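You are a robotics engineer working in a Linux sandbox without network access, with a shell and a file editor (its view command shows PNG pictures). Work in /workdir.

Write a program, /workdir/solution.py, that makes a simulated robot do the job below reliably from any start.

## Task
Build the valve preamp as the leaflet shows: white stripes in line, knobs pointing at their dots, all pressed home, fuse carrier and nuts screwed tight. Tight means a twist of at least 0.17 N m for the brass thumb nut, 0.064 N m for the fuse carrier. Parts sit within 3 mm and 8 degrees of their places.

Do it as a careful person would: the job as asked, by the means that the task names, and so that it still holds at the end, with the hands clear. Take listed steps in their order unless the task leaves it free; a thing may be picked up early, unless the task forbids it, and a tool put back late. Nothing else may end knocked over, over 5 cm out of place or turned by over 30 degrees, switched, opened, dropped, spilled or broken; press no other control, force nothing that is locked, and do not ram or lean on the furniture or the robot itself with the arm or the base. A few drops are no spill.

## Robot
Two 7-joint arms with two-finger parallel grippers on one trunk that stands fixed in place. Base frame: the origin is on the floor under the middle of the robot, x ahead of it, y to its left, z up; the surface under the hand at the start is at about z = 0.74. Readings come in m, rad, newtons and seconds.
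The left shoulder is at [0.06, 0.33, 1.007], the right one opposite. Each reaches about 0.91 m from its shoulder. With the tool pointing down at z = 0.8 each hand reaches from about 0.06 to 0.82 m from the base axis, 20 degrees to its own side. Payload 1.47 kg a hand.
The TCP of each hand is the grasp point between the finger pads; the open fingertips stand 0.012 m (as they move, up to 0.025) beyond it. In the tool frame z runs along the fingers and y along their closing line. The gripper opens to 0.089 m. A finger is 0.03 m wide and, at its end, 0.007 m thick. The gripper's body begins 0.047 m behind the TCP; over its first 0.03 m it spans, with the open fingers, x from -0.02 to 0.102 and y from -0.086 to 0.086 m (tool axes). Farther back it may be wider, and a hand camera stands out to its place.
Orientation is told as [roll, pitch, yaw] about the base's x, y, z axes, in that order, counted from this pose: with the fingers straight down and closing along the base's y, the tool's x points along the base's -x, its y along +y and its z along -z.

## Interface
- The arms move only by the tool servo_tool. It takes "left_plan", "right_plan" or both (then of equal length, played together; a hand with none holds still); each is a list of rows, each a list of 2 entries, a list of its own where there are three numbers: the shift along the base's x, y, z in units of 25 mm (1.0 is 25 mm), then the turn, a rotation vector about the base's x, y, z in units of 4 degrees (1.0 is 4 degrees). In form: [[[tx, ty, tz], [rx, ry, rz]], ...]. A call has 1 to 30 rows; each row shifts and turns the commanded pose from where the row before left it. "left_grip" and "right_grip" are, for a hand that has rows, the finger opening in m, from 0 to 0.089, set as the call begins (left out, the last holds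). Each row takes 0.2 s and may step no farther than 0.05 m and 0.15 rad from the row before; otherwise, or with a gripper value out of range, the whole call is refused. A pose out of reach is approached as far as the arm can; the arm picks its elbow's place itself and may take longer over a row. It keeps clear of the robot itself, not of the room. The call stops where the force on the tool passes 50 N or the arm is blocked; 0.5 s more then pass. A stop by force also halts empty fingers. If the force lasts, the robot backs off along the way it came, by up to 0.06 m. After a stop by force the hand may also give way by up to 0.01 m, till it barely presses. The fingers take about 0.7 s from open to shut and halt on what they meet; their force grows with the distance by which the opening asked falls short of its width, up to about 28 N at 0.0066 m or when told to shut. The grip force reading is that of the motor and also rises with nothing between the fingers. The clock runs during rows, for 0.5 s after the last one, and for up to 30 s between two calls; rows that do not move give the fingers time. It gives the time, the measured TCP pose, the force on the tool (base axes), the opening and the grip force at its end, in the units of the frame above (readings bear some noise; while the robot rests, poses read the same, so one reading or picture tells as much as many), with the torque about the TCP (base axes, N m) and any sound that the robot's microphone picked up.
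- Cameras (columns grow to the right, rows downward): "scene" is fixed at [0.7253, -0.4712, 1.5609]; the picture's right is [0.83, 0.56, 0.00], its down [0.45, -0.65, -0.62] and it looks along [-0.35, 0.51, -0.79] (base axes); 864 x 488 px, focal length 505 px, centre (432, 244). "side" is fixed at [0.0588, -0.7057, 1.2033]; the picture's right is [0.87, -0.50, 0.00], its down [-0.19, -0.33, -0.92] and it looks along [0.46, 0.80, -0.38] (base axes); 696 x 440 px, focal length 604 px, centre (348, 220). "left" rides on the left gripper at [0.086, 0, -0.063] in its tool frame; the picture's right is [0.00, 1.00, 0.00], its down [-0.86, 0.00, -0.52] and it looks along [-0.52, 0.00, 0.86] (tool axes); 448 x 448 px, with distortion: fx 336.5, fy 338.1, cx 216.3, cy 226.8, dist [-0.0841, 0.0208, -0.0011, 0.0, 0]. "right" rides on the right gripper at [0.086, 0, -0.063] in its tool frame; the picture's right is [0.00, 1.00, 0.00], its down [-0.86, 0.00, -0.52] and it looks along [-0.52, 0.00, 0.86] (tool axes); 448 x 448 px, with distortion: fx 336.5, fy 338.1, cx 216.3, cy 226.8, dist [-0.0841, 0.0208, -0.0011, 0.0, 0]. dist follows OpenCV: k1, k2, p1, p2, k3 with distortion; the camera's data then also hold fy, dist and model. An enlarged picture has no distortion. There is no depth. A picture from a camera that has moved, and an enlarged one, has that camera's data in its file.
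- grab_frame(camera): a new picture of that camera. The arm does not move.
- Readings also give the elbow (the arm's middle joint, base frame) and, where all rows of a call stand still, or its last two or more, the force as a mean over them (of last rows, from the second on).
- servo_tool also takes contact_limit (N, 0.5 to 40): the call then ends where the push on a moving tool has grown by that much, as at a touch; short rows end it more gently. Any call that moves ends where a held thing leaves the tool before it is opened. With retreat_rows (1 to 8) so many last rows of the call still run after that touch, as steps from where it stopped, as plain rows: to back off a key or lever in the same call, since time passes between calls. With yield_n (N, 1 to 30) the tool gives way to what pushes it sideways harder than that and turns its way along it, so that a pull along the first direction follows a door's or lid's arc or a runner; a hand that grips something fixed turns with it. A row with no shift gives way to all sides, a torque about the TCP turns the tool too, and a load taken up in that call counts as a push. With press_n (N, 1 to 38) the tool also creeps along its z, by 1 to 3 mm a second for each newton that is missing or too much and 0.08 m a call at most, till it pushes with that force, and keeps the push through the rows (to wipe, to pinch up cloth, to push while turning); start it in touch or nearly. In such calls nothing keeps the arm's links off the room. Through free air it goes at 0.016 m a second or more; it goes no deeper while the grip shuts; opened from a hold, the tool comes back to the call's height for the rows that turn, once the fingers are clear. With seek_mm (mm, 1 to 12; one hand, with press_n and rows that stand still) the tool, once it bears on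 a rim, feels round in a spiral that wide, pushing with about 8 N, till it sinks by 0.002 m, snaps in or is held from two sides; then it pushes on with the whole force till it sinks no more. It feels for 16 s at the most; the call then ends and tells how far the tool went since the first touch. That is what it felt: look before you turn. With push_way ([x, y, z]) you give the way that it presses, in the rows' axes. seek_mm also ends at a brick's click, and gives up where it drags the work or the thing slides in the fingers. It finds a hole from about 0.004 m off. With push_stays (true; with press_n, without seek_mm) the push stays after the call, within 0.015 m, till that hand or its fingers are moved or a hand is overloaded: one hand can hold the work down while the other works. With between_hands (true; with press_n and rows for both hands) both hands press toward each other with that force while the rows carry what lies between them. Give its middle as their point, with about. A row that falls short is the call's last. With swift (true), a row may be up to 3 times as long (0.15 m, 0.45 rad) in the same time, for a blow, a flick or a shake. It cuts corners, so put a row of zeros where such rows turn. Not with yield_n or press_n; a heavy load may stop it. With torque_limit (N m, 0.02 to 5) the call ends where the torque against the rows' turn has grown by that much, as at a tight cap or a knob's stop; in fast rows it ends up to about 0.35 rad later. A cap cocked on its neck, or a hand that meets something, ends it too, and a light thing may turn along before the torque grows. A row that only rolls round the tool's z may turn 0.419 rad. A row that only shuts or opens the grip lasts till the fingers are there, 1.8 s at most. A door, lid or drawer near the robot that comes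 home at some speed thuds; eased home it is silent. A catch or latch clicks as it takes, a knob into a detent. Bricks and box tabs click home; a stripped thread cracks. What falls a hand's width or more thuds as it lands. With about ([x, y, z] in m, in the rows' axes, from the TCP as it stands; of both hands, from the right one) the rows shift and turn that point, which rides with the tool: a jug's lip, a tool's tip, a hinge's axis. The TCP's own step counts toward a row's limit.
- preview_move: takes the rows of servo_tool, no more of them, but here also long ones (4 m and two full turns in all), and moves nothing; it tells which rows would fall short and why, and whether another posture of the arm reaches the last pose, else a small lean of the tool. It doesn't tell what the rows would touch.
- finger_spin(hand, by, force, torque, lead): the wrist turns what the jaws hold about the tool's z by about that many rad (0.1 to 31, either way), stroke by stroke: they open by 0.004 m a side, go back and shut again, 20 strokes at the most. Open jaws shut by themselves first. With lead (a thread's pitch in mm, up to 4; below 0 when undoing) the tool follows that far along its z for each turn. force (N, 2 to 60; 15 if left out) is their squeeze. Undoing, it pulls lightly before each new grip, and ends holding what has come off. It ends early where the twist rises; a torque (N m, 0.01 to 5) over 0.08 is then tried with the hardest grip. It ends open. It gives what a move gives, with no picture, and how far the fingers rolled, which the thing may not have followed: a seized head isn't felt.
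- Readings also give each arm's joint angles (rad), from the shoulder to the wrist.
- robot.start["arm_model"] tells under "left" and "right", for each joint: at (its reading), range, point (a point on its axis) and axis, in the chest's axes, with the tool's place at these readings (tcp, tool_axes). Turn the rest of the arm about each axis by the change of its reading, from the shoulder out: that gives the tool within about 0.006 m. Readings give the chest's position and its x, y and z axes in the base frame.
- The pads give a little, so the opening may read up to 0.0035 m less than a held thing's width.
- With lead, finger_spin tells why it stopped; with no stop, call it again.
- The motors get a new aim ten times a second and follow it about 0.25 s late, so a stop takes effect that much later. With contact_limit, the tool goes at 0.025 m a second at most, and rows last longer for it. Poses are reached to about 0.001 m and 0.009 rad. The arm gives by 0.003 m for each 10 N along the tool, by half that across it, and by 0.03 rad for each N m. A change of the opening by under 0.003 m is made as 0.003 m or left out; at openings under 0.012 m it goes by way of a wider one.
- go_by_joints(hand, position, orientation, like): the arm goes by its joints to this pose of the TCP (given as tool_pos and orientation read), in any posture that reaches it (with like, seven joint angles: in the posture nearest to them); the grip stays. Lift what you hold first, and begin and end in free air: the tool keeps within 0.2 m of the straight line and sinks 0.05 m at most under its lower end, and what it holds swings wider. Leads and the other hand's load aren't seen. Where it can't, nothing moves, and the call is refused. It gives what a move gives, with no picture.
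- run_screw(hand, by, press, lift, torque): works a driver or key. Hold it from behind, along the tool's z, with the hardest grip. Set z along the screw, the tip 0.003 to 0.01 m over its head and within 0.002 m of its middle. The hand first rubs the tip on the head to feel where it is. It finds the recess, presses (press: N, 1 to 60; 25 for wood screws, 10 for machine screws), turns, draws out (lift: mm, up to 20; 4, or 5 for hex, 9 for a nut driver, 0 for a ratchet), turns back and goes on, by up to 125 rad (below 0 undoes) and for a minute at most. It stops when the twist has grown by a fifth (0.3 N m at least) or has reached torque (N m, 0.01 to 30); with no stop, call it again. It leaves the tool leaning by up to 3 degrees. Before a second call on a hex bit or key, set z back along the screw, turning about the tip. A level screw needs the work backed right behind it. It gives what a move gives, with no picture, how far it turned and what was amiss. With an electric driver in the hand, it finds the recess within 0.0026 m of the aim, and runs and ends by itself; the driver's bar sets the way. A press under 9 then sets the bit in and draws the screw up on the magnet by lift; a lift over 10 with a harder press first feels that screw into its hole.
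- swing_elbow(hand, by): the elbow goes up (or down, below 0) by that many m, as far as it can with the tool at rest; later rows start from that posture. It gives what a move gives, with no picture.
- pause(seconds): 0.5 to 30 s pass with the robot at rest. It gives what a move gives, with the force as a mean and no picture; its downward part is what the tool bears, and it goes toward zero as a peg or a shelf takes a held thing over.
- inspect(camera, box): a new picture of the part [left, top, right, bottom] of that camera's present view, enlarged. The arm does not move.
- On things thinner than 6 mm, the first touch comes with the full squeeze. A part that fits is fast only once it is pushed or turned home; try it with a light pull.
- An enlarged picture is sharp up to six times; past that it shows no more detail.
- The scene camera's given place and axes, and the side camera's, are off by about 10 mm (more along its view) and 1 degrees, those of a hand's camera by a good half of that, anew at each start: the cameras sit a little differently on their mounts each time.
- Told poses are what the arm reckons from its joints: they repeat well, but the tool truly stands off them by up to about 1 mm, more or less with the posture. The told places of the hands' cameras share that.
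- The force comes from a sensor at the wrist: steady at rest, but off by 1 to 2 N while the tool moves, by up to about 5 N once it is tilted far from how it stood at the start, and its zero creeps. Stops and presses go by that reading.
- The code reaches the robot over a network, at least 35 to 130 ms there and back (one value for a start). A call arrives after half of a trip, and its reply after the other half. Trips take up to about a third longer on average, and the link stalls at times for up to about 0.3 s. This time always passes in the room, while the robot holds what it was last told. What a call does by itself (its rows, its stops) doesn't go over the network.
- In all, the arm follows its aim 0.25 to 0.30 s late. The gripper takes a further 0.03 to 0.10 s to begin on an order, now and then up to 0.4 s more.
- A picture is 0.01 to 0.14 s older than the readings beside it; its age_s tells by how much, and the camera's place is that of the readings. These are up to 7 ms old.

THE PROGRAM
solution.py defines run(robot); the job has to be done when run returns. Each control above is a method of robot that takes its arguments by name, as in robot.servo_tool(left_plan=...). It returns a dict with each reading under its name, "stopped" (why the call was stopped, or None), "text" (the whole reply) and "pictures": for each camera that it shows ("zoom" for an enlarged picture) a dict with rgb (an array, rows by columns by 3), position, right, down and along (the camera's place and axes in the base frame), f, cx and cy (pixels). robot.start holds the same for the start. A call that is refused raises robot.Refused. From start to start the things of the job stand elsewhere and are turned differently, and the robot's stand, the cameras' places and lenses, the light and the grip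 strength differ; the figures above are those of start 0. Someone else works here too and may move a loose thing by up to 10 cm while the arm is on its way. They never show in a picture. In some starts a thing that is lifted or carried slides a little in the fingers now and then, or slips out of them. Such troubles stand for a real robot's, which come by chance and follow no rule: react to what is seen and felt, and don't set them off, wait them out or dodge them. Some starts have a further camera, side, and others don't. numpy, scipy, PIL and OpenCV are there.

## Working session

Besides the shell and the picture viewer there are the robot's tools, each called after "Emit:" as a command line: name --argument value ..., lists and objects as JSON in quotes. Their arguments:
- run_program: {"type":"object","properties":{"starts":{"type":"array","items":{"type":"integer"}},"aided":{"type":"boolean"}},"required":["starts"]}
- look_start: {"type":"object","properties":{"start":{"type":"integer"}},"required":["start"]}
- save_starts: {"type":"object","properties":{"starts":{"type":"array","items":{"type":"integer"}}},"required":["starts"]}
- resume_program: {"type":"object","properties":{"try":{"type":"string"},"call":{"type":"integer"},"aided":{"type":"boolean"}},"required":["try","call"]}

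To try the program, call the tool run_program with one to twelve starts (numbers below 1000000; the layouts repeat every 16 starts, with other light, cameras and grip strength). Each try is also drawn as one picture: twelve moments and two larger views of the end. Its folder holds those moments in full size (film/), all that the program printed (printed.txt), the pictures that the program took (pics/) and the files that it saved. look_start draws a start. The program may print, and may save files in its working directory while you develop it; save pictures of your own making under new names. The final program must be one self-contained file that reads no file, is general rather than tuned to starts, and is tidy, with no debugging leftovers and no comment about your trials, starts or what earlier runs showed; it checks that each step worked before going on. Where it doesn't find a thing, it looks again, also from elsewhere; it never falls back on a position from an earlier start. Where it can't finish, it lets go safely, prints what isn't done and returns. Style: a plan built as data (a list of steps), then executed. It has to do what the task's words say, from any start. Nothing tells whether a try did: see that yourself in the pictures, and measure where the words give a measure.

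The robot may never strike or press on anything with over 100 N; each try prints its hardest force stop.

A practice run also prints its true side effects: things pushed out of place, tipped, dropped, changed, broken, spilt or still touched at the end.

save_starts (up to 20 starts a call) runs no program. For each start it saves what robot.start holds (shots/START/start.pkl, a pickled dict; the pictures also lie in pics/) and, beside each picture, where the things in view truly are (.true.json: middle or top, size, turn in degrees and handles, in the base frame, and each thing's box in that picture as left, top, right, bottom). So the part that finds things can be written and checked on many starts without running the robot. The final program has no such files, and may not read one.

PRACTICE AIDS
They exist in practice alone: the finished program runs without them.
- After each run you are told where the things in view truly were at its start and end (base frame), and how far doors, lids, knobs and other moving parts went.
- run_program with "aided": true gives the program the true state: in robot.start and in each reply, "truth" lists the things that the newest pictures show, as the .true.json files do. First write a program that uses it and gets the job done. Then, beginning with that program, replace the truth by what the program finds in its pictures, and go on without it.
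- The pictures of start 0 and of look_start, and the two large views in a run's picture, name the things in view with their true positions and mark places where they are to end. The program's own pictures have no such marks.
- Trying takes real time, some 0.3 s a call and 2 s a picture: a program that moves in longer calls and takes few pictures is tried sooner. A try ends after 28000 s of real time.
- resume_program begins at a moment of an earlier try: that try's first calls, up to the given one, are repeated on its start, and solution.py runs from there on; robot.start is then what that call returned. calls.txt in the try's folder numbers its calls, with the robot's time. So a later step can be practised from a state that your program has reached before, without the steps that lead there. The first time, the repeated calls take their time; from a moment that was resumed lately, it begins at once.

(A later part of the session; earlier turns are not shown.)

```bash
cd /workdir; cat src/d_sight.py src/e_shapes.py src/f_search.py
```

```text
# ---------------------------------------------------------------- pictures, and fitting outlines to them

class View:
    """A picture from a hand's camera, and where it was taken from."""

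    def __init__(self, shot, hand):
        self.hand = hand
        self.told = frame(np.array([shot['right'], shot['down'], shot['along']]).T, shot['position'])
        self.told_focal, self.centre = shot['f'], np.array([shot['cx'], shot['cy']]) - 0.5
        self.image = cv2.GaussianBlur(np.sqrt(shot['rgb'].astype(np.float32) / 255 + 0.01), (0, 0), 0.8)
        self.grain = float(np.median(distance(self.image[::4, 2::4], self.image[::4, ::4])))
        self.tool, self.opening = hand.pose, hand.opening
        self.mask_fingers()

    def mask_fingers(self):
        self.clear = np.zeros(self.image.shape[:2], np.uint8)
        self.clear[3:-3, 3:-3] = 1
        for finger in np.split(finger_balls(self.opening), 2):
            swollen = finger[:, None, :3] + (finger[:, None, 3:] + 1.2 * MM) * np.r_[np.eye(3), -np.eye(3)]
            for piece in (swollen[:15], swollen[15:24], swollen[22:]):
                self.mask(piece.reshape(-1, 3))

    def mask(self, points):
        """Rules out what is behind a solid with these corners, given in the tool's frame."""
        corners = self.project(apply(self.tool, points))
        cv2.fillConvexPoly(self.clear, cv2.convexHull(np.clip(corners, -9999, 9999).astype(np.int32)), 0)

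    @property
    def pose(self):
        return self.told @ small_motion(self.hand.mount_error)

    @property
    def eye(self):
        return self.pose[:3, 3]

    @property
    def focal(self):
        return self.told_focal * (1 + self.hand.mount_error[6])

    def project(self, points):
        pose = self.pose
        local = (points - pose[:3, 3]) @ pose[:3, :3]
        return local[..., :2] / np.maximum(local[..., 2:], MM) * self.focal + self.centre

    def sample(self, pixels, picture=None):
        picture = self.image if picture is None else picture
        flat = pixels.reshape(len(pixels), -1, 2).astype(np.float32)
        values = cv2.remap(picture, flat, None, cv2.INTER_LINEAR, borderMode=cv2.BORDER_REPLICATE)
        return values.reshape(pixels.shape[:-1] + picture.shape[2:])

    def shows(self, points, room):
        """Which of the points are in the picture, behind neither a finger nor a thing of the room."""
        if not len(points):
            return np.zeros(0, bool)
        shown = self.sample(self.project(points), self.clear) > 0
        if room is not None and shown.any():
            shown[shown] = room.in_sight(points[shown], self.eye)
        return shown

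    def trace(self, shape, T, room):
        """The seen points of a shape's outline, their pixels, and the directions across it there."""
        points, tangents, seen = shape.outline(point(inverse(T), *self.eye))
        points, tangents = apply(T, points), tangents @ T[:3, :3].T
        seen = seen & self.shows(points, room)
        pixels = self.project(points[seen])
        ahead = unit(self.project(points[seen] + 0.1 * MM * tangents[seen]) - pixels)
        return points[seen], pixels, ahead[:, ::-1] * [-1, 1]


def edge_cues(view, shape, T, room, spread):
    """Edge strengths along short lines across the outline, and how fast each line's middle moves
    with the shape's pose and with the camera's mount, in units of the spread."""
    points, pixels, across = view.trace(shape, T, room)
    if not len(points):
        return np.zeros((0, len(OFFSETS))), np.zeros((0, 6)), np.zeros((0, 7))
    local = apply(inverse(view.pose), points)
    width = np.maximum(spread * view.focal / local[:, 2:], 0.9)
    line = pixels[:, None] + (width * (OFFSETS[:, None] + [-1 / 9, 0, 1 / 9]).ravel())[..., None] * across[:, None]
    half_step = (np.maximum(width / 12, 0.7) * across)[:, None]
    strength = distance(view.sample(line + half_step), view.sample(line - half_step)) * view.sample(line, view.clear)
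    strength = strength.reshape(len(points), -1, 3).max(2)
    strength = (strength / (strength.max(1, keepdims=True) + 0.015 + 2 * view.grain)) ** 3
    outward = np.sum(across * (pixels - view.centre), 1, keepdims=True)
    slope = np.c_[across * view.focal, -outward] / local[:, 2:] / width
    in_room = slope @ view.pose[:3, :3].T
    by_pose = np.c_[in_room, np.cross(points - point(T, *shape.middle), in_room)]
    return strength, by_pose, np.c_[-slope, -np.cross(local, slope), outward / width]


OFFSETS = np.linspace(-3, 3, 19)
MOUNT_DOUBT = np.r_[[6 * MM] * 3, [0.01] * 3, 0.006]


def fit(shape, T, views, doubt, spreads, room=None, calibrate=()):
    """The pose near T at which the shape's outline lies on the pictures' edges.

    doubt tells how far T may be off (x, y, z and turns about them, or a 6 x 6 matrix of such
    motions); the edges are sought within ever smaller spreads, given in mm. The mounts of the
    cameras on the hands in calibrate are corrected along with it.
    """
    motions = np.diag(doubt) if np.ndim(doubt) == 1 else doubt
    state = np.concatenate([np.zeros(6)] + [hand.mount_error / MOUNT_DOUBT for hand in calibrate])
    for spread in spreads:
        strengths, rates = [], []
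        for view in views:
            strength, by_pose, by_mount = edge_cues(view, shape, T, room, spread * MM)
            strengths.append(strength)
            rates.append(np.hstack([by_pose @ motions] + [by_mount * MOUNT_DOUBT * (hand is view.hand)
                                                          for hand in calibrate]))
        strength, rate, step = np.vstack(strengths), np.vstack(rates), np.zeros(len(state))
        for _ in range(6):
            weight = strength * np.exp(-0.5 * (OFFSETS - (rate @ step)[:, None]) ** 2)
            total = weight.sum(1) + 1e-9
            weighted = rate.T * total / (total + 0.25) / 4
            step = np.linalg.solve(weighted @ rate + np.eye(len(state)), weighted @ (weight @ OFFSETS / total) - state)
        state += step
        motion, middle = motions @ step[:6], point(T, *shape.middle)
        T = frame(rotation(motion[3:]), middle + motion[:3]) @ moved(T, -middle)
        for hand, error in zip(calibrate, state[6:].reshape(-1, 7)):
            hand.mount_error = error * MOUNT_DOUBT
    return T


def sharpness(across, along, grain):
    """Near 1 for a clear edge that runs the expected way, from the squared changes across and along it."""
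    return across / (across + 5 * along + (0.012 + 1.5 * grain) ** 2)


def edge_match(view, shape, T, room):
    """The sharpness of the picture at each seen point of the shape's outline."""
    points, pixels, across = view.trace(shape, T, room)
    if not len(points):
        return np.zeros(0)
    slack = np.maximum(0.5 * MM * view.focal / distance(points, view.eye), 1)[:, None]
    line = pixels[:, None] + (slack * np.linspace(-1, 1, 5))[..., None] * across[:, None]
    changes = (distance(view.sample(line + way[:, None]), view.sample(line - way[:, None])) ** 2
               for way in (across, across[:, ::-1] * [-1, 1]))
    return sharpness(*changes, view.grain).max(1)


COLOURS = ['red', 'yellow', 'blue', 'dark', 'white']


def colour_match(image):
    """How much each pixel of a view's image looks like each of COLOURS, from 0 to 1."""
    warm, cool = np.log(image[..., 0] / image[..., 1]), np.log(image[..., 2] / image[..., 1])
    bright = image.max(-1)
    red, blue = ramp(warm, 0.12, 0.28), ramp(cool, 0.1, 0.2)
    yellow = ramp(cool, -0.17, -0.33) * (1 - ramp(warm, 0.25, 0.4))
    dark = ramp(bright, 0.58, 0.38) * (1 - red) * (1 - blue)
    white = ramp(warm, -0.19, -0.09) * ramp(cool, -0.11, -0.05) * ramp(bright, 0.4, 0.55) * (1 - red) * (1 - blue)
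    return np.stack([red, yellow, blue, dark, white], -1)


def likeness(shape, T, views, room):
    """How well the pictures agree with the shape at T: from 0, not at all, to 1."""
    edges, colours = [np.full(12, 0.4)], [np.full(3, 0.5)]
    for view in views:
        edges.append(edge_match(view, shape, T, room))
        points, colour, seen = shape.patches(point(inverse(T), *view.eye))
        points = apply(T, points)
        seen = seen & view.shows(points, room)
        if seen.any():
            colours.append(colour_match(view.sample(view.project(points[seen])))[np.arange(seen.sum()), colour[seen]])
    edge, colour = np.concatenate(edges).mean(), np.concatenate(colours).mean()
    return edge * (0.45 + 0.55 * min(colour / 0.6, 1)) if len(colours) > 1 else edge


# ---------------------------------------------------------------- shapes (measures in mm)

def ring(x, y, z, radius, count):
    """Points and tangents of a level circle."""
    angle = (np.arange(count) + 0.5) * 2 * np.pi / count
    outward = np.c_[np.cos(angle), np.sin(angle), 0 * angle]
    return np.c_[np.array([x, y, z]) + radius * outward, np.cross(UP, outward)]


def line(a, b, count):
    return np.c_[np.linspace(a, b, 2 * count + 1)[1::2], np.tile(unit(np.subtract(b, a)), (count, 1))]


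def rectangle(x0, x1, y0, y1, z, spacing):
    corners = np.array([[x0, y0, z], [x1, y0, z], [x1, y1, z], [x0, y1, z], [x0, y0, z]], float)
    return np.vstack([line(a, b, int(distance(a, b) / spacing) + 2) for a, b in zip(corners, corners[1:])])


class Flat:
    """A thing known by lines on its upper side."""

    def __init__(self, *lines):
        lines = np.vstack(lines)
        self.points, self.tangents = lines[:, :3] * MM, lines[:, 3:]
        self.middle = np.median(self.points[:, 2]) * UP

    def outline(self, eye):
        leading = np.shape(eye)[:-1] + self.points.shape
        return np.broadcast_to(self.points, leading), np.broadcast_to(self.tangents, leading), np.ones(leading[:-1], bool)

    def patches(self, eye):
        return np.zeros(np.shape(eye)[:-1] + (0, 3)), np.zeros(0, int), np.zeros(np.shape(eye)[:-1] + (0,), bool)


class Strip(Flat):
    """A level strip; as with a turned part, length is its extent along z and radius half its width."""

    def __init__(self, half_span, radius, length, *lines):
        super().__init__(rectangle(-half_span, half_span, -radius, radius, length, 12), *lines)
        self.half_span, self.radius, self.length = half_span * MM, radius * MM, length * MM
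        self.skin = grid(np.linspace(-half_span, half_span, 19), [-radius, 0, radius], [0, length]) * MM

    def prisms(self, T):
        return [prism(T, self.half_span, self.radius, T[2, 3] + self.length)]


class Turned:
    """A part made of drums (low, high, radius, colour) along its z, from its foot up.

    rings are further circles (z, radius) on it, and dome is a bulb (z, radius, height) on its top.
    """

    def __init__(self, drums, rings=(), dome=None):
        self.drums = np.array([drum[:3] for drum in drums]) * MM
        self.colours = [drum[3] for drum in drums]
        self.dome = None if dome is None else np.array(dome) * MM
        self.length = self.drums[-1, 1] if dome is None else self.dome[0] + self.dome[2]
        self.radius = self.drums[:, 2].max()
        bulk = [(high - low) * radius * (colour != 'glass') for low, high, radius, colour in drums]
        self.main = int(np.argmax(bulk))
        self.middle = UP * self.drums[self.main, :2].mean()
        self.rims = Flat(*[ring(0, 0, z, radius, int(6 + radius)) for z, radius in rings])
        self.flanks = np.array([(z, radius) for low, high, radius in self.drums
                                for z in np.linspace(low, high, 2 * int((high - low) / 0.005) + 1)[1::2]])
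        self.solid = self.drums.copy()
        self.solid[-1, 1] = self.length
        self.skin = np.vstack([ring(0, 0, z, radius, 10)[:, :3] for low, high, radius in self.solid
                               for z in np.linspace(low, high, 3)])

    def prisms(self, T):
        upright, lying, yaw = abs(T[2, 2]), np.hypot(*T[:2, 2]), np.arctan2(T[1, 2], T[0, 2])
        prisms = []
        for low, high, radius in self.solid:
            centre, half = point(T, 0, 0, (low + high) / 2), (high - low) / 2
            prisms.append(prism(level(*centre, yaw), half * lying, radius * (1 - upright),
                                centre[2] + half * upright + radius * lying, radius * upright))
        return prisms

    def hides(self, points, eye, drums):
        """Which points are behind one of the drums."""
        ray = eye[..., None, :] - points
        nearest = -np.sum(points[..., :2] * ray[..., :2], -1) / (np.sum(ray[..., :2] ** 2, -1) + 1e-12)
        hidden = np.zeros(points.shape[:-1], bool)
        for low, high, radius in drums:
            a, b = ((z - points[..., 2]) / (ray[..., 2] + 1e-12) for z in (low + 0.1 * MM, high - 0.1 * MM))
            leave = np.maximum(a, b)
            t = np.clip(nearest, np.maximum(np.minimum(a, b), 0), leave)[..., None]
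            hidden |= (leave > 0) & (distance(points[..., :2], -t * ray[..., :2]) < radius - 0.45 * MM)
        return hidden

    def outline(self, eye):
        """Points and tangents of the edges, and which of them show, for eyes in the part's frame."""
        points, tangents, _ = ([piece] for piece in self.rims.outline(eye))
        z, radius = self.flanks.T
        bearing = np.arctan2(eye[..., 1:2], eye[..., :1])
        spread = np.arccos(np.minimum(radius / (np.hypot(eye[..., :1], eye[..., 1:2]) + 1e-9), 1))
        for angle in (bearing - spread, bearing + spread):
            points.append(np.stack([radius * np.cos(angle), radius * np.sin(angle), z + 0 * angle], -1))
            tangents.append(np.broadcast_to(UP, points[-1].shape))
        if self.dome is not None:
            centre, scale = self.dome[0] * UP, self.dome[[1, 1, 2]]
            circle, turn = ring(0, 0, 0, 1, 24), np.swapaxes(swing(UP, unit((eye - centre) / scale)), -1, -2)
            points.append(circle[:, :3] @ turn * scale + centre)
            tangents.append(unit(circle[:, 3:] @ turn * scale))
        points, tangents = np.concatenate(points, -2), np.concatenate(tangents, -2)
        seen = ~self.hides(points, eye, self.drums[[colour != 'glass' for colour in self.colours]])
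        if self.dome is not None:
            seen[..., -24:] &= points[..., -24:, 2] > self.dome[0] - MM
        return points, tangents, seen

    def patches(self, eye):
        """Points within the coloured drums, their colours, and which of them no other drum hides."""
        points, colours, seen = [], [], []
        for k, ((low, high, radius), colour) in enumerate(zip(self.drums, self.colours)):
            if colour != 'glass' and (high - low) * radius > 60 * MM ** 2:
                count = 3 + int((high - low) * radius / (30 * MM ** 2)) // 2
                angle = 2.4 * np.arange(count)
                inside = np.c_[0.45 * radius * np.c_[np.cos(angle), np.sin(angle)],
                               np.linspace(low, high, 2 * count + 1)[1::2]]
                points.append(np.broadcast_to(inside, np.shape(eye)[:-1] + inside.shape))
                colours += [COLOURS.index(colour)] * count
                others = [drum for drum, other in zip(self.drums, self.colours) if other != colour and drum[2] > 5 * MM]
                seen.append(~self.hides(points[-1], eye, others))
        return np.concatenate(points, -2), np.array(colours), np.concatenate(seen, -1)


OCTAL_BASE = [(0, 13, 3.7, 'dark'), (13, 28.6, 15.5, 'dark')]
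OCTAL_RINGS = [(0, 3.2), (13, 15.4), (28.6, 15.3)]
SMALL_VALVE = Turned(OCTAL_BASE + [(29, 63, 13.7, 'glass')], OCTAL_RINGS + [(59.7, 11), (63.5, 13)], (63, 13.6, 10.3))
LARGE_VALVE = Turned(OCTAL_BASE + [(32, 79, 16.4, 'glass')], OCTAL_RINGS + [(75.7, 13.5), (79.5, 15.6)], (79, 16.3, 10.3))
TRANSFORMER = Turned([OCTAL_BASE[0], (13, 21, 15.4, 'dark'), (23, 57, 17, 'red'), (57, 59, 15.1, 'red')],
                     [(0, 3.2), (13, 15.3), (21, 15.3), (23, 17), (57, 17), (59, 15.1)])
CAN = Turned([(0, 82.7, 18.8, 'white')], [(0, 18.7), (12, 18.8), (70.3, 18.8), (82.7, 18.4), (83, 5.5), (0, 17.5)])
CAN_TOP = Flat(ring(0, 0, 83, 18.4, 24), ring(0, 0, 83, 5.5, 24))
CAPACITOR = Turned([(0, 10, 4, 'dark'), (11.5, 52, 15, 'blue'), (52, 54, 11.2, 'white')], [(11.5, 14.8), (52, 15), (54, 11.2)])
FUSE = Turned([(0, 21, 3.2, 'white'), (21, 37.6, 9.5, 'dark')], [(0, 2.6), (5.5, 3.2), (21, 3.2), (21, 9.5), (37.6, 9)])
NUT = Turned([(0.6, 15, 12.5, 'yellow'), (15, 16, 11.5, 'yellow')], [(0.6, 12.5), (15, 12.5), (16, 11.5), (0, 3.2)])
KNOBS = {colour: Turned([(0.6, 17.8, 12.5, colour), (17.8, 18.8, 11.5, colour)], [(0.6, 12.5), (17.8, 12.5), (0, 3.4)])
         for colour in ('red', 'blue', 'yellow')}

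OCTAL_SOCKETS = [(-70, 58), (0, 58), (70, 58), (-90, 0)]
CHASSIS_LINES = [
    *[ring(x, y, 64, 16.3, 20) for x, y in OCTAL_SOCKETS],
    *[ring(x, 0, 62, 14.7, 20) for x in (-25, 40)],
    ring(100, 0, 74, 8.8, 12),
    rectangle(59, 119.2, -78, -45.6, 54.3, 8),
    rectangle(-139.4, 139.4, -94.6, 94.6, 49, 20)]
CHASSIS = Flat(*CHASSIS_LINES)
CHASSIS_DETAIL = Flat(
    *CHASSIS_LINES,
    *[ring(x + dx, y + dy, 64, 1.4, 5) for x, y in OCTAL_SOCKETS for dx, dy in ring(0, 0, 0, 8.75, 8)[:, :2]],
    *[ring(x, 0, 62, 4.6, 10) for x in (-25, 40)],
    *[ring(x, -39, 50, 1.4, 6) for x in (-100, -45, 10)],
    ring(100, 0, 74, 4, 10))
GUARD = Strip(136, 20, 8, *[ring(x, 0, 8, 4, 8) for x in (-122, 122)],
              *[line((x + dx, -13, 8.5), (x + dx, 13, 8.5), 2) for x in range(-96, 97, 12) for dx in (-2.35, 2.35)])

# The mat with what is fixed on it: two racks (x, y, half length, top) and the leaflet's stand.
RACKS = [(-220, -5, 135, 16), (220, -40, 100, 24)]
RACK_HOLES = [(-220, y, 16) for y in (-110, -40, 30, 100)] + [(220, y, 24) for y in (-110, -40, 30)]
BENCH = Flat(rectangle(-397, 397, -167, 357, 0, 25), line((-210, 160, 3), (210, 160, 3), 20),
             *[rectangle(x - 25, x + 25, y - half, y + half, top, 12) for x, y, half, top in RACKS])


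# ---------------------------------------------------------------- searching the table

class Lookout:
    """The pictures taken from one spot, turned to look straight down and boiled down to maps:
    how sharp an edge is near for each of eight directions, then how well each colour matches."""

    SIZE, PIXEL, DIRECTIONS = 800, 1.4 * MM, 8

    def __init__(self, views):
        self.views, self.eye = views, views[0].eye
        self.focal = (self.eye[2] - MAT) / self.PIXEL
        self.maps = np.zeros((self.DIRECTIONS + len(COLOURS), self.SIZE, self.SIZE), np.int8)
        self.clear = np.zeros((self.SIZE, self.SIZE), bool)
        corners = np.c_[grid([-0.1, 0.1], [-0.1, 0.1]), [MAT - self.eye[2]] * 4] + self.eye
        for view in views:
            warp = cv2.getPerspectiveTransform(*(np.float32(camera.project(corners)) for camera in (view, self)))
            clear = cv2.warpPerspective(view.clear, warp, self.clear.shape, flags=cv2.INTER_NEAREST)
            left, top, width, height = cv2.boundingRect(clear)
            box = np.s_[top:top + height, left:left + width]
            smooth = cv2.GaussianBlur(view.image, (0, 0), 0.35 * view.focal / self.focal)
            image = cv2.warpPerspective(smooth, warp, self.clear.shape, borderMode=cv2.BORDER_REPLICATE)[box]
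            fresh = (clear[box] > 0) & ~self.clear[box]
            for layer, values in zip(self.maps, self.layers(image, view.grain)):
                layer[box][fresh] = 200 * (values[fresh] - 0.5)
            self.clear[box] |= fresh

    def layers(self, image, grain):
        dx, dy = (cv2.Sobel(image, cv2.CV_32F, *order, scale=0.25) for order in ((1, 0), (0, 1)))
        xx, xy, yy = ((a * b) @ np.ones(3, np.float32) for a, b in ((dx, dx), (dx, dy), (dy, dy)))
        for angle in np.arange(self.DIRECTIONS) * np.pi / self.DIRECTIONS:
            c, s = np.float32([np.cos(angle), np.sin(angle)])
            along = c * c * xx + 2 * c * s * xy + s * s * yy
            sharp = sharpness(xx + yy - along, along, grain + 0.025)
            yield cv2.GaussianBlur(cv2.dilate(sharp, np.ones((3, 3))), (0, 0), 0.8)
        yield from np.moveaxis(colour_match(image), -1, 0)

    def project(self, points):
        return (points[..., :2] - self.eye[:2]) * self.focal / (self.eye[2] - points[..., 2:]) + self.SIZE / 2

    def index(self, points):
        """Where the points are in a flattened map."""
        return np.clip(np.rint(self.project(points)), 0, self.SIZE - 1).astype(np.int32) @ np.int32([1, self.SIZE])

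    def scores(self, shape, turns, places):
        """Summed edge and colour clues, and their counts, for each turn of the shape round each of
        these places of its middle, which lie close together."""
        centre = places.mean(0)
        eye, into_room = (self.eye - centre) @ turns + shape.middle, np.swapaxes(turns, -1, -2)
        points, tangents, edge_seen = shape.outline(eye)
        points = (points - shape.middle) @ into_room + centre
        ahead = self.project(points + MM * tangents @ into_room) - self.project(points)
        directions = np.rint(np.arctan2(ahead[..., 1], ahead[..., 0]) / np.pi * self.DIRECTIONS) % self.DIRECTIONS
        patches, colours, patch_seen = shape.patches(eye)
        patches = (patches - shape.middle) @ into_room + centre
        shifts = self.index(places) - self.index(centre)
        result = []
        for spots, layer, seen in ((points, directions, edge_seen), (patches, self.DIRECTIONS + colours, patch_seen)):
            spots = (self.index(spots) + layer * self.SIZE ** 2).astype(np.int32)
            sums = [self.maps.take(row[shown, None] + shifts, mode='clip').sum(0) for row, shown in zip(spots, seen)]
            result += [np.array(sums) / 200, np.repeat(seen.sum(1)[:, None], len(places), 1)]
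        return np.array(result)


def search(shape, turns, places, lookouts, room, count):
    """The likeliest few (score, pose) of the shape, turned by one of turns, with its middle at one of places."""
    if isinstance(shape, Turned) and len(places):
        layer = Lookout.DIRECTIONS + COLOURS.index(shape.colours[shape.main])
        clues = np.array([lookout.maps[layer].take(lookout.index(places)) for lookout in lookouts], float)
        places = places[clues.sum(0) > -25 * (clues != 0).sum(0)]
    if not len(places):
        return []
    totals = np.zeros((4, len(turns), len(places)))
    cells = np.unique(np.c_[places[:, :2] // 0.07, places[:, 2] // 0.02], axis=0, return_inverse=True)[1].ravel()
    for lookout in lookouts:
        shown = lookout.clear.take(lookout.index(places))
        if room is not None and shown.any():
            shown[shown] = room.in_sight(places[shown] + 0.005 * UP, lookout.eye)
        for cell in np.unique(cells[shown]):
            chosen = np.flatnonzero(shown & (cells == cell))
            totals[..., chosen] += lookout.scores(shape, turns, places[chosen])
    scores = (totals[0] - 15) / (totals[1] + 60) + 0.4 * totals[2] / (totals[3] + 8)
    best, found = scores.max(0), []
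    while len(found) < count and best.max() > -1:
        k = best.argmax()
        turn = turns[scores[:, k].argmax()]
        found.append((best[k], frame(turn, places[k] - turn @ shape.middle)))
        best[distance(places, places[k]) < 0.02] = -1
    return found
```

```bash
cd /workdir; cat src/g_scene.py src/i_look.py
```

```text
# ---------------------------------------------------------------- the parts and the scene

def bar(a, b, facing, count):
    """Points along a white mark that faces this way; it runs in the plane x = 0."""
    return np.c_[line(a, b, count)[:, :3] * MM, np.tile(facing, (count, 1))]


BASE_STRIPE = np.vstack([bar((0, -16, 15), (0, -16, 28), (0, -1, 0), 4), bar((0, -15.2, 28.7), (0, -15.8, 28.7), UP, 2)])
BODY_STRIPE = np.vstack([bar((0, -17.4, 25), (0, -17.4, 56), (0, -1, 0), 4), bar((0, -10, 59.3), (0, -16, 59.3), UP, 3)])
POINTER = bar((0, 3, 19), (0, 11, 19), UP, 5)
LIKELY = 0.44


@dataclass(eq=False)
class Kind:
    name: str
    shape: Turned
    count: int
    mark: np.ndarray = None
    spigot: float = 0.0

    def stances(self):
        """The ways it can rest on a level top: (tilt, height of its foot)."""
        shape = self.shape
        stances = [(90 * DEG, shape.radius)]
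        if shape.dome is None:
            stances.append((np.pi, shape.length))
        if not self.spigot:
            stances.append((0.0, 0.0))
        elif self.spigot < 0.015:
            stances += [(25 * DEG, 1.5 * MM), (50 * DEG, 3 * MM), (100 * DEG, shape.radius + 9 * MM)]
        return stances


KINDS = {kind.name: kind for kind in [
    Kind('guard', GUARD, 1),
    Kind('capacitor', CAPACITOR, 2, None, 0.010),
    Kind('transformer', TRANSFORMER, 1, BODY_STRIPE, 0.013),
    *[Kind(f'{colour} knob', shape, 1, POINTER) for colour, shape in KNOBS.items()],
    Kind('nut', NUT, 2),
    Kind('large valve', LARGE_VALVE, 1, BASE_STRIPE, 0.013),
    Kind('can', CAN, 2),
    Kind('small valve', SMALL_VALVE, 2, BASE_STRIPE, 0.013),
    Kind('fuse carrier', FUSE, 1, None, 0.021)]}


@dataclass(eq=False)
class Part:
    kind: Kind
    pose: np.ndarray
    marked: bool = False

    @property
    def upright(self):
        return self.pose[2, 2] > 0.997

    @property
    def middle(self):
        return point(self.pose, 0, 0, self.kind.shape.length / 2)


def find_mark(mark, T, views, room):
    """The turn about its own axis that puts a part's white mark where it is seen, and how plainly."""
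    angles = np.arange(0, 360, 2) * DEG
    turned = T @ frame(about_z(angles))
    points, facing = apply(turned, mark[:, :3]), mark[:, 3:] @ np.swapaxes(turned[:, :3, :3], -1, -2)
    evidence, weight = np.zeros(len(angles)), np.full(len(angles), 3.0)
    for view in views:
        left, centre, right = (view.sample(view.project(points + side * MM * turned[:, None, :3, 0])).min(-1)
                               for side in (-2.2, 0, 2.2))
        seen = view.shows(points.reshape(-1, 3), room).reshape(centre.shape)
        seen = seen * ramp(np.sum(facing * unit(view.eye - points), -1), 0.1, 0.4)
        evidence += (seen * np.clip(centre - np.maximum(left, right), -0.03, 0.2)).sum(1)
        weight += seen.sum(1)
    evidence = ndimage.gaussian_filter1d(evidence / weight, 1.5, mode='wrap')
    return angles[evidence.argmax()], evidence.max()


def overlap(a, b):
    """Whether two parts would be in the same place."""
    def core(part):
        inset = min(part.kind.shape.radius, part.kind.shape.length / 2)
        return apply(part.pose, np.linspace(inset, part.kind.shape.length - inset, 8)[:, None] * UP)

    return distance(core(a)[:, None], core(b)).min() < 0.7 * (a.kind.shape.radius + b.kind.shape.radius)


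def sunk(drums, T, room, share):
    """Whether the drums' axis would come nearer to the room's things than this share of their radius."""
    low, high, radius = drums[drums[:, 1] - drums[:, 0] > 5 * MM].T
    axis = np.linspace(low, high, 5)[1:4, :, None] * T[:3, 2] + T[:3, 3]
    return room.overlap(axis, share * np.minimum(radius, (high - low) / 4)).any()


def can_rest(part, room):
    if part.kind.shape is GUARD:
        return True
    drums = part.kind.shape.drums
    return not sunk(drums[1:] if part.kind.spigot and part.upright else drums, part.pose, room, 0.2)


def search_near(shape, T, lookouts, room, shift, turn):
    """The likeliest pose within this shift of T, and within this turn about the vertical, as a list."""
    turns = about_z(np.arange(-turn, turn + DEG, 3 * DEG)) @ T[:3, :3]
    middles = point(T, *shape.middle) + grid(*[np.arange(-shift, shift + MM, 1.5 * MM)] * 2, [0])
    return [pose for score, pose in search(shape, turns, middles, lookouts, room, 1)]


def hole_clue(T, views, room):
    """From -1 to 1: whether the pictures show the dark hole in the top of a can at T."""
    points = apply(T, np.vstack([ring(0, 0, 83, radius, 8)[:, :3] for radius in (3, 9)]) * MM)
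    clues = [0.0]
    for view in views:
        if unit(view.eye - points[0]) @ T[:3, 2] > 0.25 and view.shows(points, room).all():
            inner, outer = np.median(view.sample(view.project(points)).mean(-1).reshape(2, -1), 1)
            clues.append(2 * ramp(inner / outer, 0.9, 0.7) - 1)
    return np.sum(clues) / max(len(clues) - 1, 1)


def rate(kind, T, views, room):
    """The likeness of a part at T, with the clues that tell it from its upturned self and from its kin."""
    score = likeness(kind.shape, T, views, room)
    if kind.shape is CAN:
        score += 0.12 * hole_clue(T, views, room)
    if kind.shape is NUT or kind.mark is POINTER:
        pointer = ramp(find_mark(POINTER, T, views, room)[1], 0.02, 0.06)
        score += 0.1 * pointer * (1 if kind.mark is POINTER else -1)
    return score


def examine(kind, T, views, room, spreads=(2, 1.4, 1, 0.7)):
    """Fits a part to the pictures, starting from T; gives its likeness and the part."""
    shape = kind.shape
    views = [view for view in views if view.shows(apply(T, shape.skin[::3]), None).any()]
    if not views:
        return 0.0, Part(kind, T)
    tilting = 0.01 if abs(T[2, 2]) > 0.995 else 0.08
    T = fit(shape, T, views, [3 * MM, 3 * MM, MM, tilting, tilting, 0.1], spreads, room)
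    poses = [T] if kind.spigot or T[2, 2] > 0.9 else [T, T @ frame(rotation([np.pi, 0, 0]), shape.length * UP)]
    return max(((rate(kind, pose, views, room), Part(kind, pose)) for pose in poses), key=lambda entry: entry[0])


@dataclass
class Scene:
    """Where everything is, as last seen; the poses of fitted parts are in the chassis's frame."""
    bench: np.ndarray
    chassis: np.ndarray
    loose: list
    fitted: list

    def room(self, without=None):
        def on(T, x, y, half_x, half_y, top, rounding=0, yaw=0.0, slope=0.0):
            return prism(T @ level(x * MM, y * MM, 0, yaw), half_x * MM, half_y * MM, MAT + top * MM, rounding * MM, slope)

        bench, chassis = self.bench, self.chassis
        prisms = [
            on(bench, 0, 95, 400, 265, 0),
            *[on(bench, x, y, 25, half, top) for x, y, half, top in RACKS],
            *[on(bench, 360, y, 25, 6, 14) for y in (-90, 90)],
            on(bench, 0, 233, 75, 212, 135, yaw=np.pi / 2, slope=1.8),
            on(bench, 0, 330, 212, 25, 270),
            on(chassis, 0, 0, 140, 95, 50),
            *[on(chassis, x, 0, 6, 97, 54) for x in (-146, 146)],
            on(chassis, 89, -62, 34, 20, 54),
            *[on(chassis, x, y, 0, 0, 64, 16.3) for x, y in OCTAL_SOCKETS],
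            *[on(chassis, x, 0, 0, 0, 62, 14.7) for x in (-25, 40)],
            on(chassis, 100, 0, 0, 0, 74, 8.8),
            *[on(chassis, x, -58, 0, 0, 67, 4) for x in (-100, -45, 10)],
            *[on(chassis, x, 58, 0, 0, top, radius) for x in (-122, 122) for top, radius in ((146, 6), (165, 3))]]
        for base, parts in ((np.eye(4), self.loose), (chassis, self.fitted)):
            prisms += [solid for part in parts if part is not without for solid in part.kind.shape.prisms(base @ part.pose)]
        return Room(prisms)

    def rack_poses(self, kind):
        """Where a part of this kind would stand in each hole of the racks that takes it."""
        return [self.bench @ frame(p=np.array(hole) * MM - kind.spigot * UP)
                for hole in RACK_HOLES if 0 < kind.spigot < hole[2] * MM]

    def guesses(self, kind, lookouts, bare, room):
        """Poses in which the pictures may show a part of this kind."""
        shape, guesses = kind.shape, self.rack_poses(kind)
        places = grid(np.arange(-0.56, 0.56, 0.0035), np.arange(-0.29, 0.42, 0.0035), [0])
        places = apply(self.bench, places[(np.abs(places[:, 0]) > 0.212) | (places[:, 1] < 0.16)])
        places[:, 2] = bare.height(places)
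        places = places[(places[:, 2] < MAT + 0.068) & (room.height(places) == places[:, 2])]
        on_chassis = places[:, 2] > MAT + 0.04
        if shape is CAN:
            guesses += [pose for _, pose in search(CAN_TOP, np.eye(3)[None], places + CAN_TOP.middle, lookouts, None, 3)]
        for region, count in ((places[~on_chassis], 3 + 3 * kind.count), (places[on_chassis], 2)):
            found = []
            for tilt, foot in kind.stances():
                turns = about_z(np.arange(0, 360, 15 if 0 < tilt < np.pi else 360) * DEG) @ rotation([0, tilt, 0])
                found += search(shape, turns, region + (foot + np.cos(tilt) * shape.middle[2]) * UP, lookouts, room, count)
            found.sort(key=lambda guess: -guess[0])
            for pose in [pose for score, pose in found if not sunk(shape.drums[[shape.main]], pose, room, 0.1)][:count]:
                guesses += search_near(shape, pose, lookouts, room, 6 * MM, 12 * DEG)
        return guesses

    def guard_guesses(self, lookouts):
        """Poses in which the pictures may show the guard: near its rests first, then anywhere."""
        turns = about_z(np.arange(0, 180, 3) * DEG)
        for left, height in ((0.28, 0.010), (-0.5, 0.010), (-0.5, 0.0), (-0.5, -0.012), (-0.5, 0.024)):
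            places = apply(self.bench, grid(np.arange(left, 0.5, 0.004), np.arange(-0.2, 0.2, 0.004), [height]))
            for score, pose in search(GUARD, turns, places + GUARD.middle, lookouts, None, 1):
                yield pose

    def find_parts(self, lookouts):
        """Finds anew all the parts that aren't fitted yet, the plainest kinds first."""
        before, self.loose = self.loose, []
        bare = self.room()
        views = [view for lookout in lookouts for view in lookout.views]
        for kind in KINDS.values():
            wanted = kind.count - sum(part.kind is kind for part in self.fitted)
            if not wanted:
                continue
            room = self.room()
            last_seen = [part.pose for part in before if part.kind is kind]
            if kind.shape is GUARD:
                rated = (examine(kind, pose, views, room) for pose in chain(last_seen, self.guard_guesses(lookouts)))
            else:
                rated = sorted((examine(kind, pose, views, room) for pose in last_seen + self.guesses(kind, lookouts, bare, room)),
                               key=lambda entry: -entry[0])
            for score, part in rated:
                if score > LIKELY and can_rest(part, room) and not any(overlap(part, other) for other in self.loose):
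                    self.loose.append(part)
                    wanted -= 1
                    if not wanted:
                        break


# ---------------------------------------------------------------- looking

PLAIN_CHASSIS = 0.04


def flat_doubt(shift, turn, rise=0.1 * MM):
    """The doubt of a thing that stays level."""
    return [shift, shift, rise, 1e-4, 1e-4, turn]


def match(shape, T, views, room):
    return np.concatenate([edge_match(view, shape, T, room) for view in views] + [np.full(10, 0.5)]).mean()


def calibrate_roughly(hand, chassis, spots):
    """Corrects a camera's mount so that the chassis is in one place from all spots; gives its pose."""
    hand.mount_error = np.zeros(7)
    middle, turns = point(chassis, *CHASSIS.middle), about_z(heading(chassis) + np.arange(-6, 7, 2) * DEG)
    places = middle + grid(*[np.arange(-0.07, 0.07, 0.003)] * 2, [0])
    rates, shifts = [np.eye(8)], [np.zeros(8)]
    for views in spots:
        for score, seen in search(CHASSIS, turns, places, [Lookout(views)], None, 1):
            if score > PLAIN_CHASSIS:
                R, ray = views[0].pose[:3, :3], point(seen, *CHASSIS.middle) - views[0].eye
                by_mount = (np.eye(3) - np.outer(ray, UP) / ray[2]) @ np.c_[R, np.cross(R.T, ray).T] * MOUNT_DOUBT[:6]
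                rates.append(np.c_[-by_mount[:2], 0.1 * np.eye(2)] / (2 * MM))
                shifts.append((seen - chassis)[:2, 3] / (2 * MM))
    state = np.linalg.lstsq(np.vstack(rates), np.concatenate(shifts), rcond=None)[0]
    hand.mount_error[:6] = state[:6] * MOUNT_DOUBT[:6]
    return fit(CHASSIS, moved(chassis, np.r_[0.1 * state[6:], 0]), sum(spots, []), flat_doubt(0.01, 0.03),
               [5, 4, 3, 2, 1.5, 1], calibrate=[hand])


class Observer:
    """Keeps the scene up to date with the hands' cameras."""

    def __init__(self, hands):
        self.hands = hands
        self.scene = Scene(None, None, [], [])
        self.surveys = 0

    @property
    def room(self):
        """The room as far as it is known; till then, anything up to the leaflet's height may be anywhere."""
        return Room([prism(np.eye(4), 2, 2, MAT + 0.25)]) if self.scene.bench is None else self.scene.room()

    def visit(self, hand, poses):
        """Takes the hand to the first of the poses that it can reach; False if there is none."""
        room = self.room
        if hand.opening < FULL_OPENING - 0.003:
            hand.grip(FULL_OPENING)
        for pose in poses:
            if hand.arm.spare_reach(pose) > 0.015 and not room.lift(pose, hand.balls, 0.02):
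                way = route(hand.arm, hand.joints, hand.pose, pose, hand.balls, room)
                if way:
                    hand.move(way[0], rest=2)
                    return True
        return False

    def view_from(self, hand, target, size, bearing, away=0.22):
        """A list with one picture of the target from about this bearing, or an empty list."""
        def poses():
            for more, slant, turn in grid([0, 0.05], np.array([33, 43, 23, 53]) * DEG, np.array([0, 25, -25, 55, -55]) * DEG):
                eye = target + (away + more) * about_z(bearing) @ [np.sin(slant), 0, np.cos(slant)]
                yield viewing_pose(eye, target, bearing + np.pi + turn)

        return [hand.zoom(target, size)] if self.visit(hand, poses()) else []

    def find_chassis(self, views):
        """The chassis's pose, or None. Once it is known, parts on it may hide much of it."""
        scene = self.scene
        places = grid(np.arange(0.3, 0.8, 0.005), np.arange(-0.28, 0.28, 0.005), [MAT + CHASSIS.middle[2]])
        found = search(CHASSIS, about_z(np.arange(0, 360, 3) * DEG), places, [Lookout(views)], None, 4)
        if scene.bench is None:
            return found[0][1] if found and found[0][0] > PLAIN_CHASSIS else None
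        for pose in [scene.chassis] + [pose for _, pose in found]:
            room = Scene(scene.bench, pose, [], scene.fitted).room()
            pose = fit(CHASSIS, pose, views, flat_doubt(0.005, 0.03), [4, 3, 2, 1.5, 1], room)
            if match(CHASSIS, pose, views, room) > 0.6:
                return pose
        return None

    def overview(self, hand, side):
        """Looks at the whole table, from one spot after another till the chassis shows."""
        for eye, target in (((0.33, 0.1), (0.53, 0.03)), ((0.4, 0.2), (0.6, 0.05)), ((0.3, 0.0), (0.45, -0.05))):
            if self.visit(hand, [viewing_pose(np.array([eye[0], side * eye[1], 1.2]), (target[0], side * target[1], MAT), 0)]):
                views = hand.tiles()
                chassis = self.find_chassis(views)
                if chassis is not None:
                    return views, chassis
        raise Trouble('the chassis is not to be seen')

    def survey(self):
        """Looks over the table with both hands, each time from other spots, and finds everything anew."""
        scene, spots = self.scene, []
        shift = about_z(2.4 * self.surveys) @ [0.05 * min(self.surveys, 1), 0, 0]
        self.surveys += 1
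        for hand, side in zip(self.hands, (1, -1)):
            views, chassis = self.overview(hand, side)
            spots.append(views)
            scene.chassis = chassis
            middle = chassis[:3, 3] if scene.bench is None else scene.bench[:3, 3]
            for eye, target, yaw in (((-0.17, 0.13), (-0.04, 0.16), 20), ((-0.17, 0.38), (-0.04, 0.33), 20),
                                     ((0.08, 0.38), (-0.01, 0.33), 170), ((0.08, 0.13), (-0.01, 0.16), 170)):
                eye, target = middle + shift + [eye[0], side * eye[1], 0.42], middle + [target[0], side * target[1], 0]
                if self.visit(hand, [viewing_pose(eye - [back, 0, back / 2], target, side * yaw * DEG) for back in (0, 0.05, 0.1)]):
                    spots.append(hand.tiles())
            hand.park(self.room)
        views = [view for spot in spots for view in spot]
        if scene.bench is None:
            self.calibrate(chassis, spots)
        else:
            scene.chassis = fit(CHASSIS, chassis, views, flat_doubt(0.005, 0.03), [2, 1.5, 1, 0.7], self.room)
        scene.find_parts([Lookout(spot) for spot in spots])

    def calibrate(self, chassis, spots):
        """Finds how the cameras sit on the hands, and with that the chassis and the mat."""
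        scene, views = self.scene, [view for spot in spots for view in spot]
        for hand in self.hands:
            scene.chassis = calibrate_roughly(hand, chassis, [spot for spot in spots if spot[0].hand is hand])
        places = scene.chassis[:3, 3] + BENCH.middle + grid(*[np.arange(-0.14, 0.14, 0.004)] * 2, [0])
        bench = search(BENCH, about_z(np.arange(-115, -65) * DEG), places, [Lookout(spot) for spot in spots], None, 1)[0][1]
        scene.bench = fit(BENCH, bench, views, flat_doubt(0.004, 0.02), [3, 2, 1])
        for hand, side in zip(self.hands, (1, -1)):
            for bearing, size, away in ((210, 0.26, 0.29), (240, 0.14, 0.2), (330, 0.26, 0.29), (30, 0.14, 0.2), (120, 0.2, 0.26)):
                target = scene.chassis[:3, 3] + [0, side * 0.04, 0.06]
                views += self.view_from(hand, target, size, side * bearing * DEG, away)
            hand.park(self.room)
            own = [view for view in views if view.hand is hand]
            scene.chassis = fit(CHASSIS, scene.chassis, own, flat_doubt(0.01, 0.03), [3, 2, 1.5, 1], calibrate=[hand])
            for view in own:
                view.mask_fingers()
            scene.chassis = fit(CHASSIS_DETAIL, scene.chassis, own, flat_doubt(0.01, 0.03), [1, 0.7, 0.5, 0.4], calibrate=[hand])
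            if match(CHASSIS_DETAIL, scene.chassis, own, self.room) < 0.7:
                scene.bench = None
                raise Trouble(f'the {hand.side} camera could not be calibrated')
        scene.bench = fit(BENCH, scene.bench, views, flat_doubt(0.002, 0.01), [2, 1, 0.7])

    def nearest_hand(self, place):
        return min(self.hands, key=lambda hand: distance(hand.arm.shoulder, place))

    def orbit(self, hand, target, size, bearings):
        side = np.sign(hand.arm.shoulder[1])
        return [view for bearing in bearings for view in self.view_from(hand, target, size, side * bearing * DEG)]

    def study(self, part):
        """Looks at a loose part from all round, to know its pose well and, if it stands, where its mark is."""
        kind, hand, room = part.kind, self.nearest_hand(part.middle), self.scene.room(without=part)
        size = 0.3 if kind.shape is GUARD else kind.shape.length + 0.06
        views = []
        for bearings in ((200, 320, 80), (20, 260, 140)):
            views += self.orbit(hand, part.middle, size, bearings)
            lookouts = [Lookout([view]) for view in views]
            near = search_near(kind.shape, part.pose, lookouts, room, 0.02, 0 if part.upright else 30 * DEG)
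            score, seen = max((examine(kind, pose, views, room) for pose in [part.pose] + near), key=lambda entry: entry[0])
            part.marked = False
            if score > LIKELY and len(views) > 1:
                part.pose = seen.pose
                if kind.mark is None or not part.upright or self.read_mark(hand, part, views, room):
                    hand.park(self.room)
                    return
        raise Trouble(f'the {kind.name} is not where it was seen')

    def read_mark(self, hand, part, views, room):
        """Turns the part's pose to where its white mark is, after a further look that faces the mark."""
        mark = part.kind.mark
        angle, evidence = find_mark(mark, part.pose, views, room)
        if evidence > 0.015:
            spot = point(part.pose @ frame(about_z(angle)), *mark[:, :3].mean(0))
            outward = spot - part.pose[:3, 3]
            views = views + self.view_from(hand, spot, 0.06, np.arctan2(outward[1], outward[0]), 0.19)
            angle, evidence = find_mark(mark, part.pose, views, room)
        part.marked = evidence > 0.025
        part.pose = part.pose @ frame(about_z(angle))
        return part.marked

    def check_before_pick(self, hand, part):
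        """The part's pose as the hand that is about to take it sees it."""
        shape, room = part.kind.shape, self.scene.room(without=part)
        views = [hand.zoom(part.middle, 0.2 if shape is GUARD else shape.length + 0.05)]
        start = squared(part)
        pose = fit(shape, start, views, flat_doubt(MM, 0.01 * (not part.upright or shape is GUARD), 0.3 * MM), [1.5, 1, 0.7, 0.5], room)
        if rate(part.kind, pose, views, room) < 0.36:
            raise Trouble(f'the {part.kind.name} has moved')
        return pose

    def held_pose(self, hand, shape, held):
        """How a part sits in the hand, which it may have slid in; held is its expected pose in the tool's frame."""
        tool = hand.pose
        T = tool @ held
        views = [hand.zoom(point(T, 0, 0, shape.length / 2), 0.2 if shape is GUARD else shape.length + 0.04)]
        x, y, z = tool[:3, :3].T
        pivot = point(tool, 0, 0, tip_depth(hand.opening) - 0.01) - point(T, *shape.middle)
        motions = np.array([[*x, 0, 0, 0], [*z, 0, 0, 0], [*np.cross(pivot, y), *y],
                            [*y, 0, 0, 0], [0, 0, 0, *x], [0, 0, 0, *z]]).T
        fits = [fit(shape, T, views, motions * doubt, spreads) for doubt, spreads in (
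            ([1.5 * MM, MM, 0.04, 0.5 * MM, 0.002, 0.004], [1.2, 0.8, 0.5, 0.3]),
            ([5 * MM, 6 * MM, 0.12, 1.5 * MM, 0.006, 0.012], [5, 4, 3, 2, 1.2, 0.8, 0.5, 0.3]))]
        scores = [match(shape, pose, views, None) + bonus for pose, bonus in zip(fits, (0.03, 0))]
        return inverse(tool) @ fits[int(np.argmax(scores))]

    def check_before_put(self, hand, shape, T, target, held_part):
        """The pose of the chassis or the mat as the hand sees it past what it holds."""
        view, room = hand.zoom(target, 0.17), self.scene.room(without=held_part)
        view.mask(hand.load[:, :3] * 1.05)
        centre = point(T, *shape.middle) - target
        motions = np.diag(flat_doubt(1.5 * MM, 0.004, 0.3 * MM))
        motions[:3, 5] = 0.004 * np.cross(UP, centre)
        T = fit(shape, T, [view], motions, [2, 1.3, 0.8, 0.5], room)
        return T, match(shape, T, [view], room)
```

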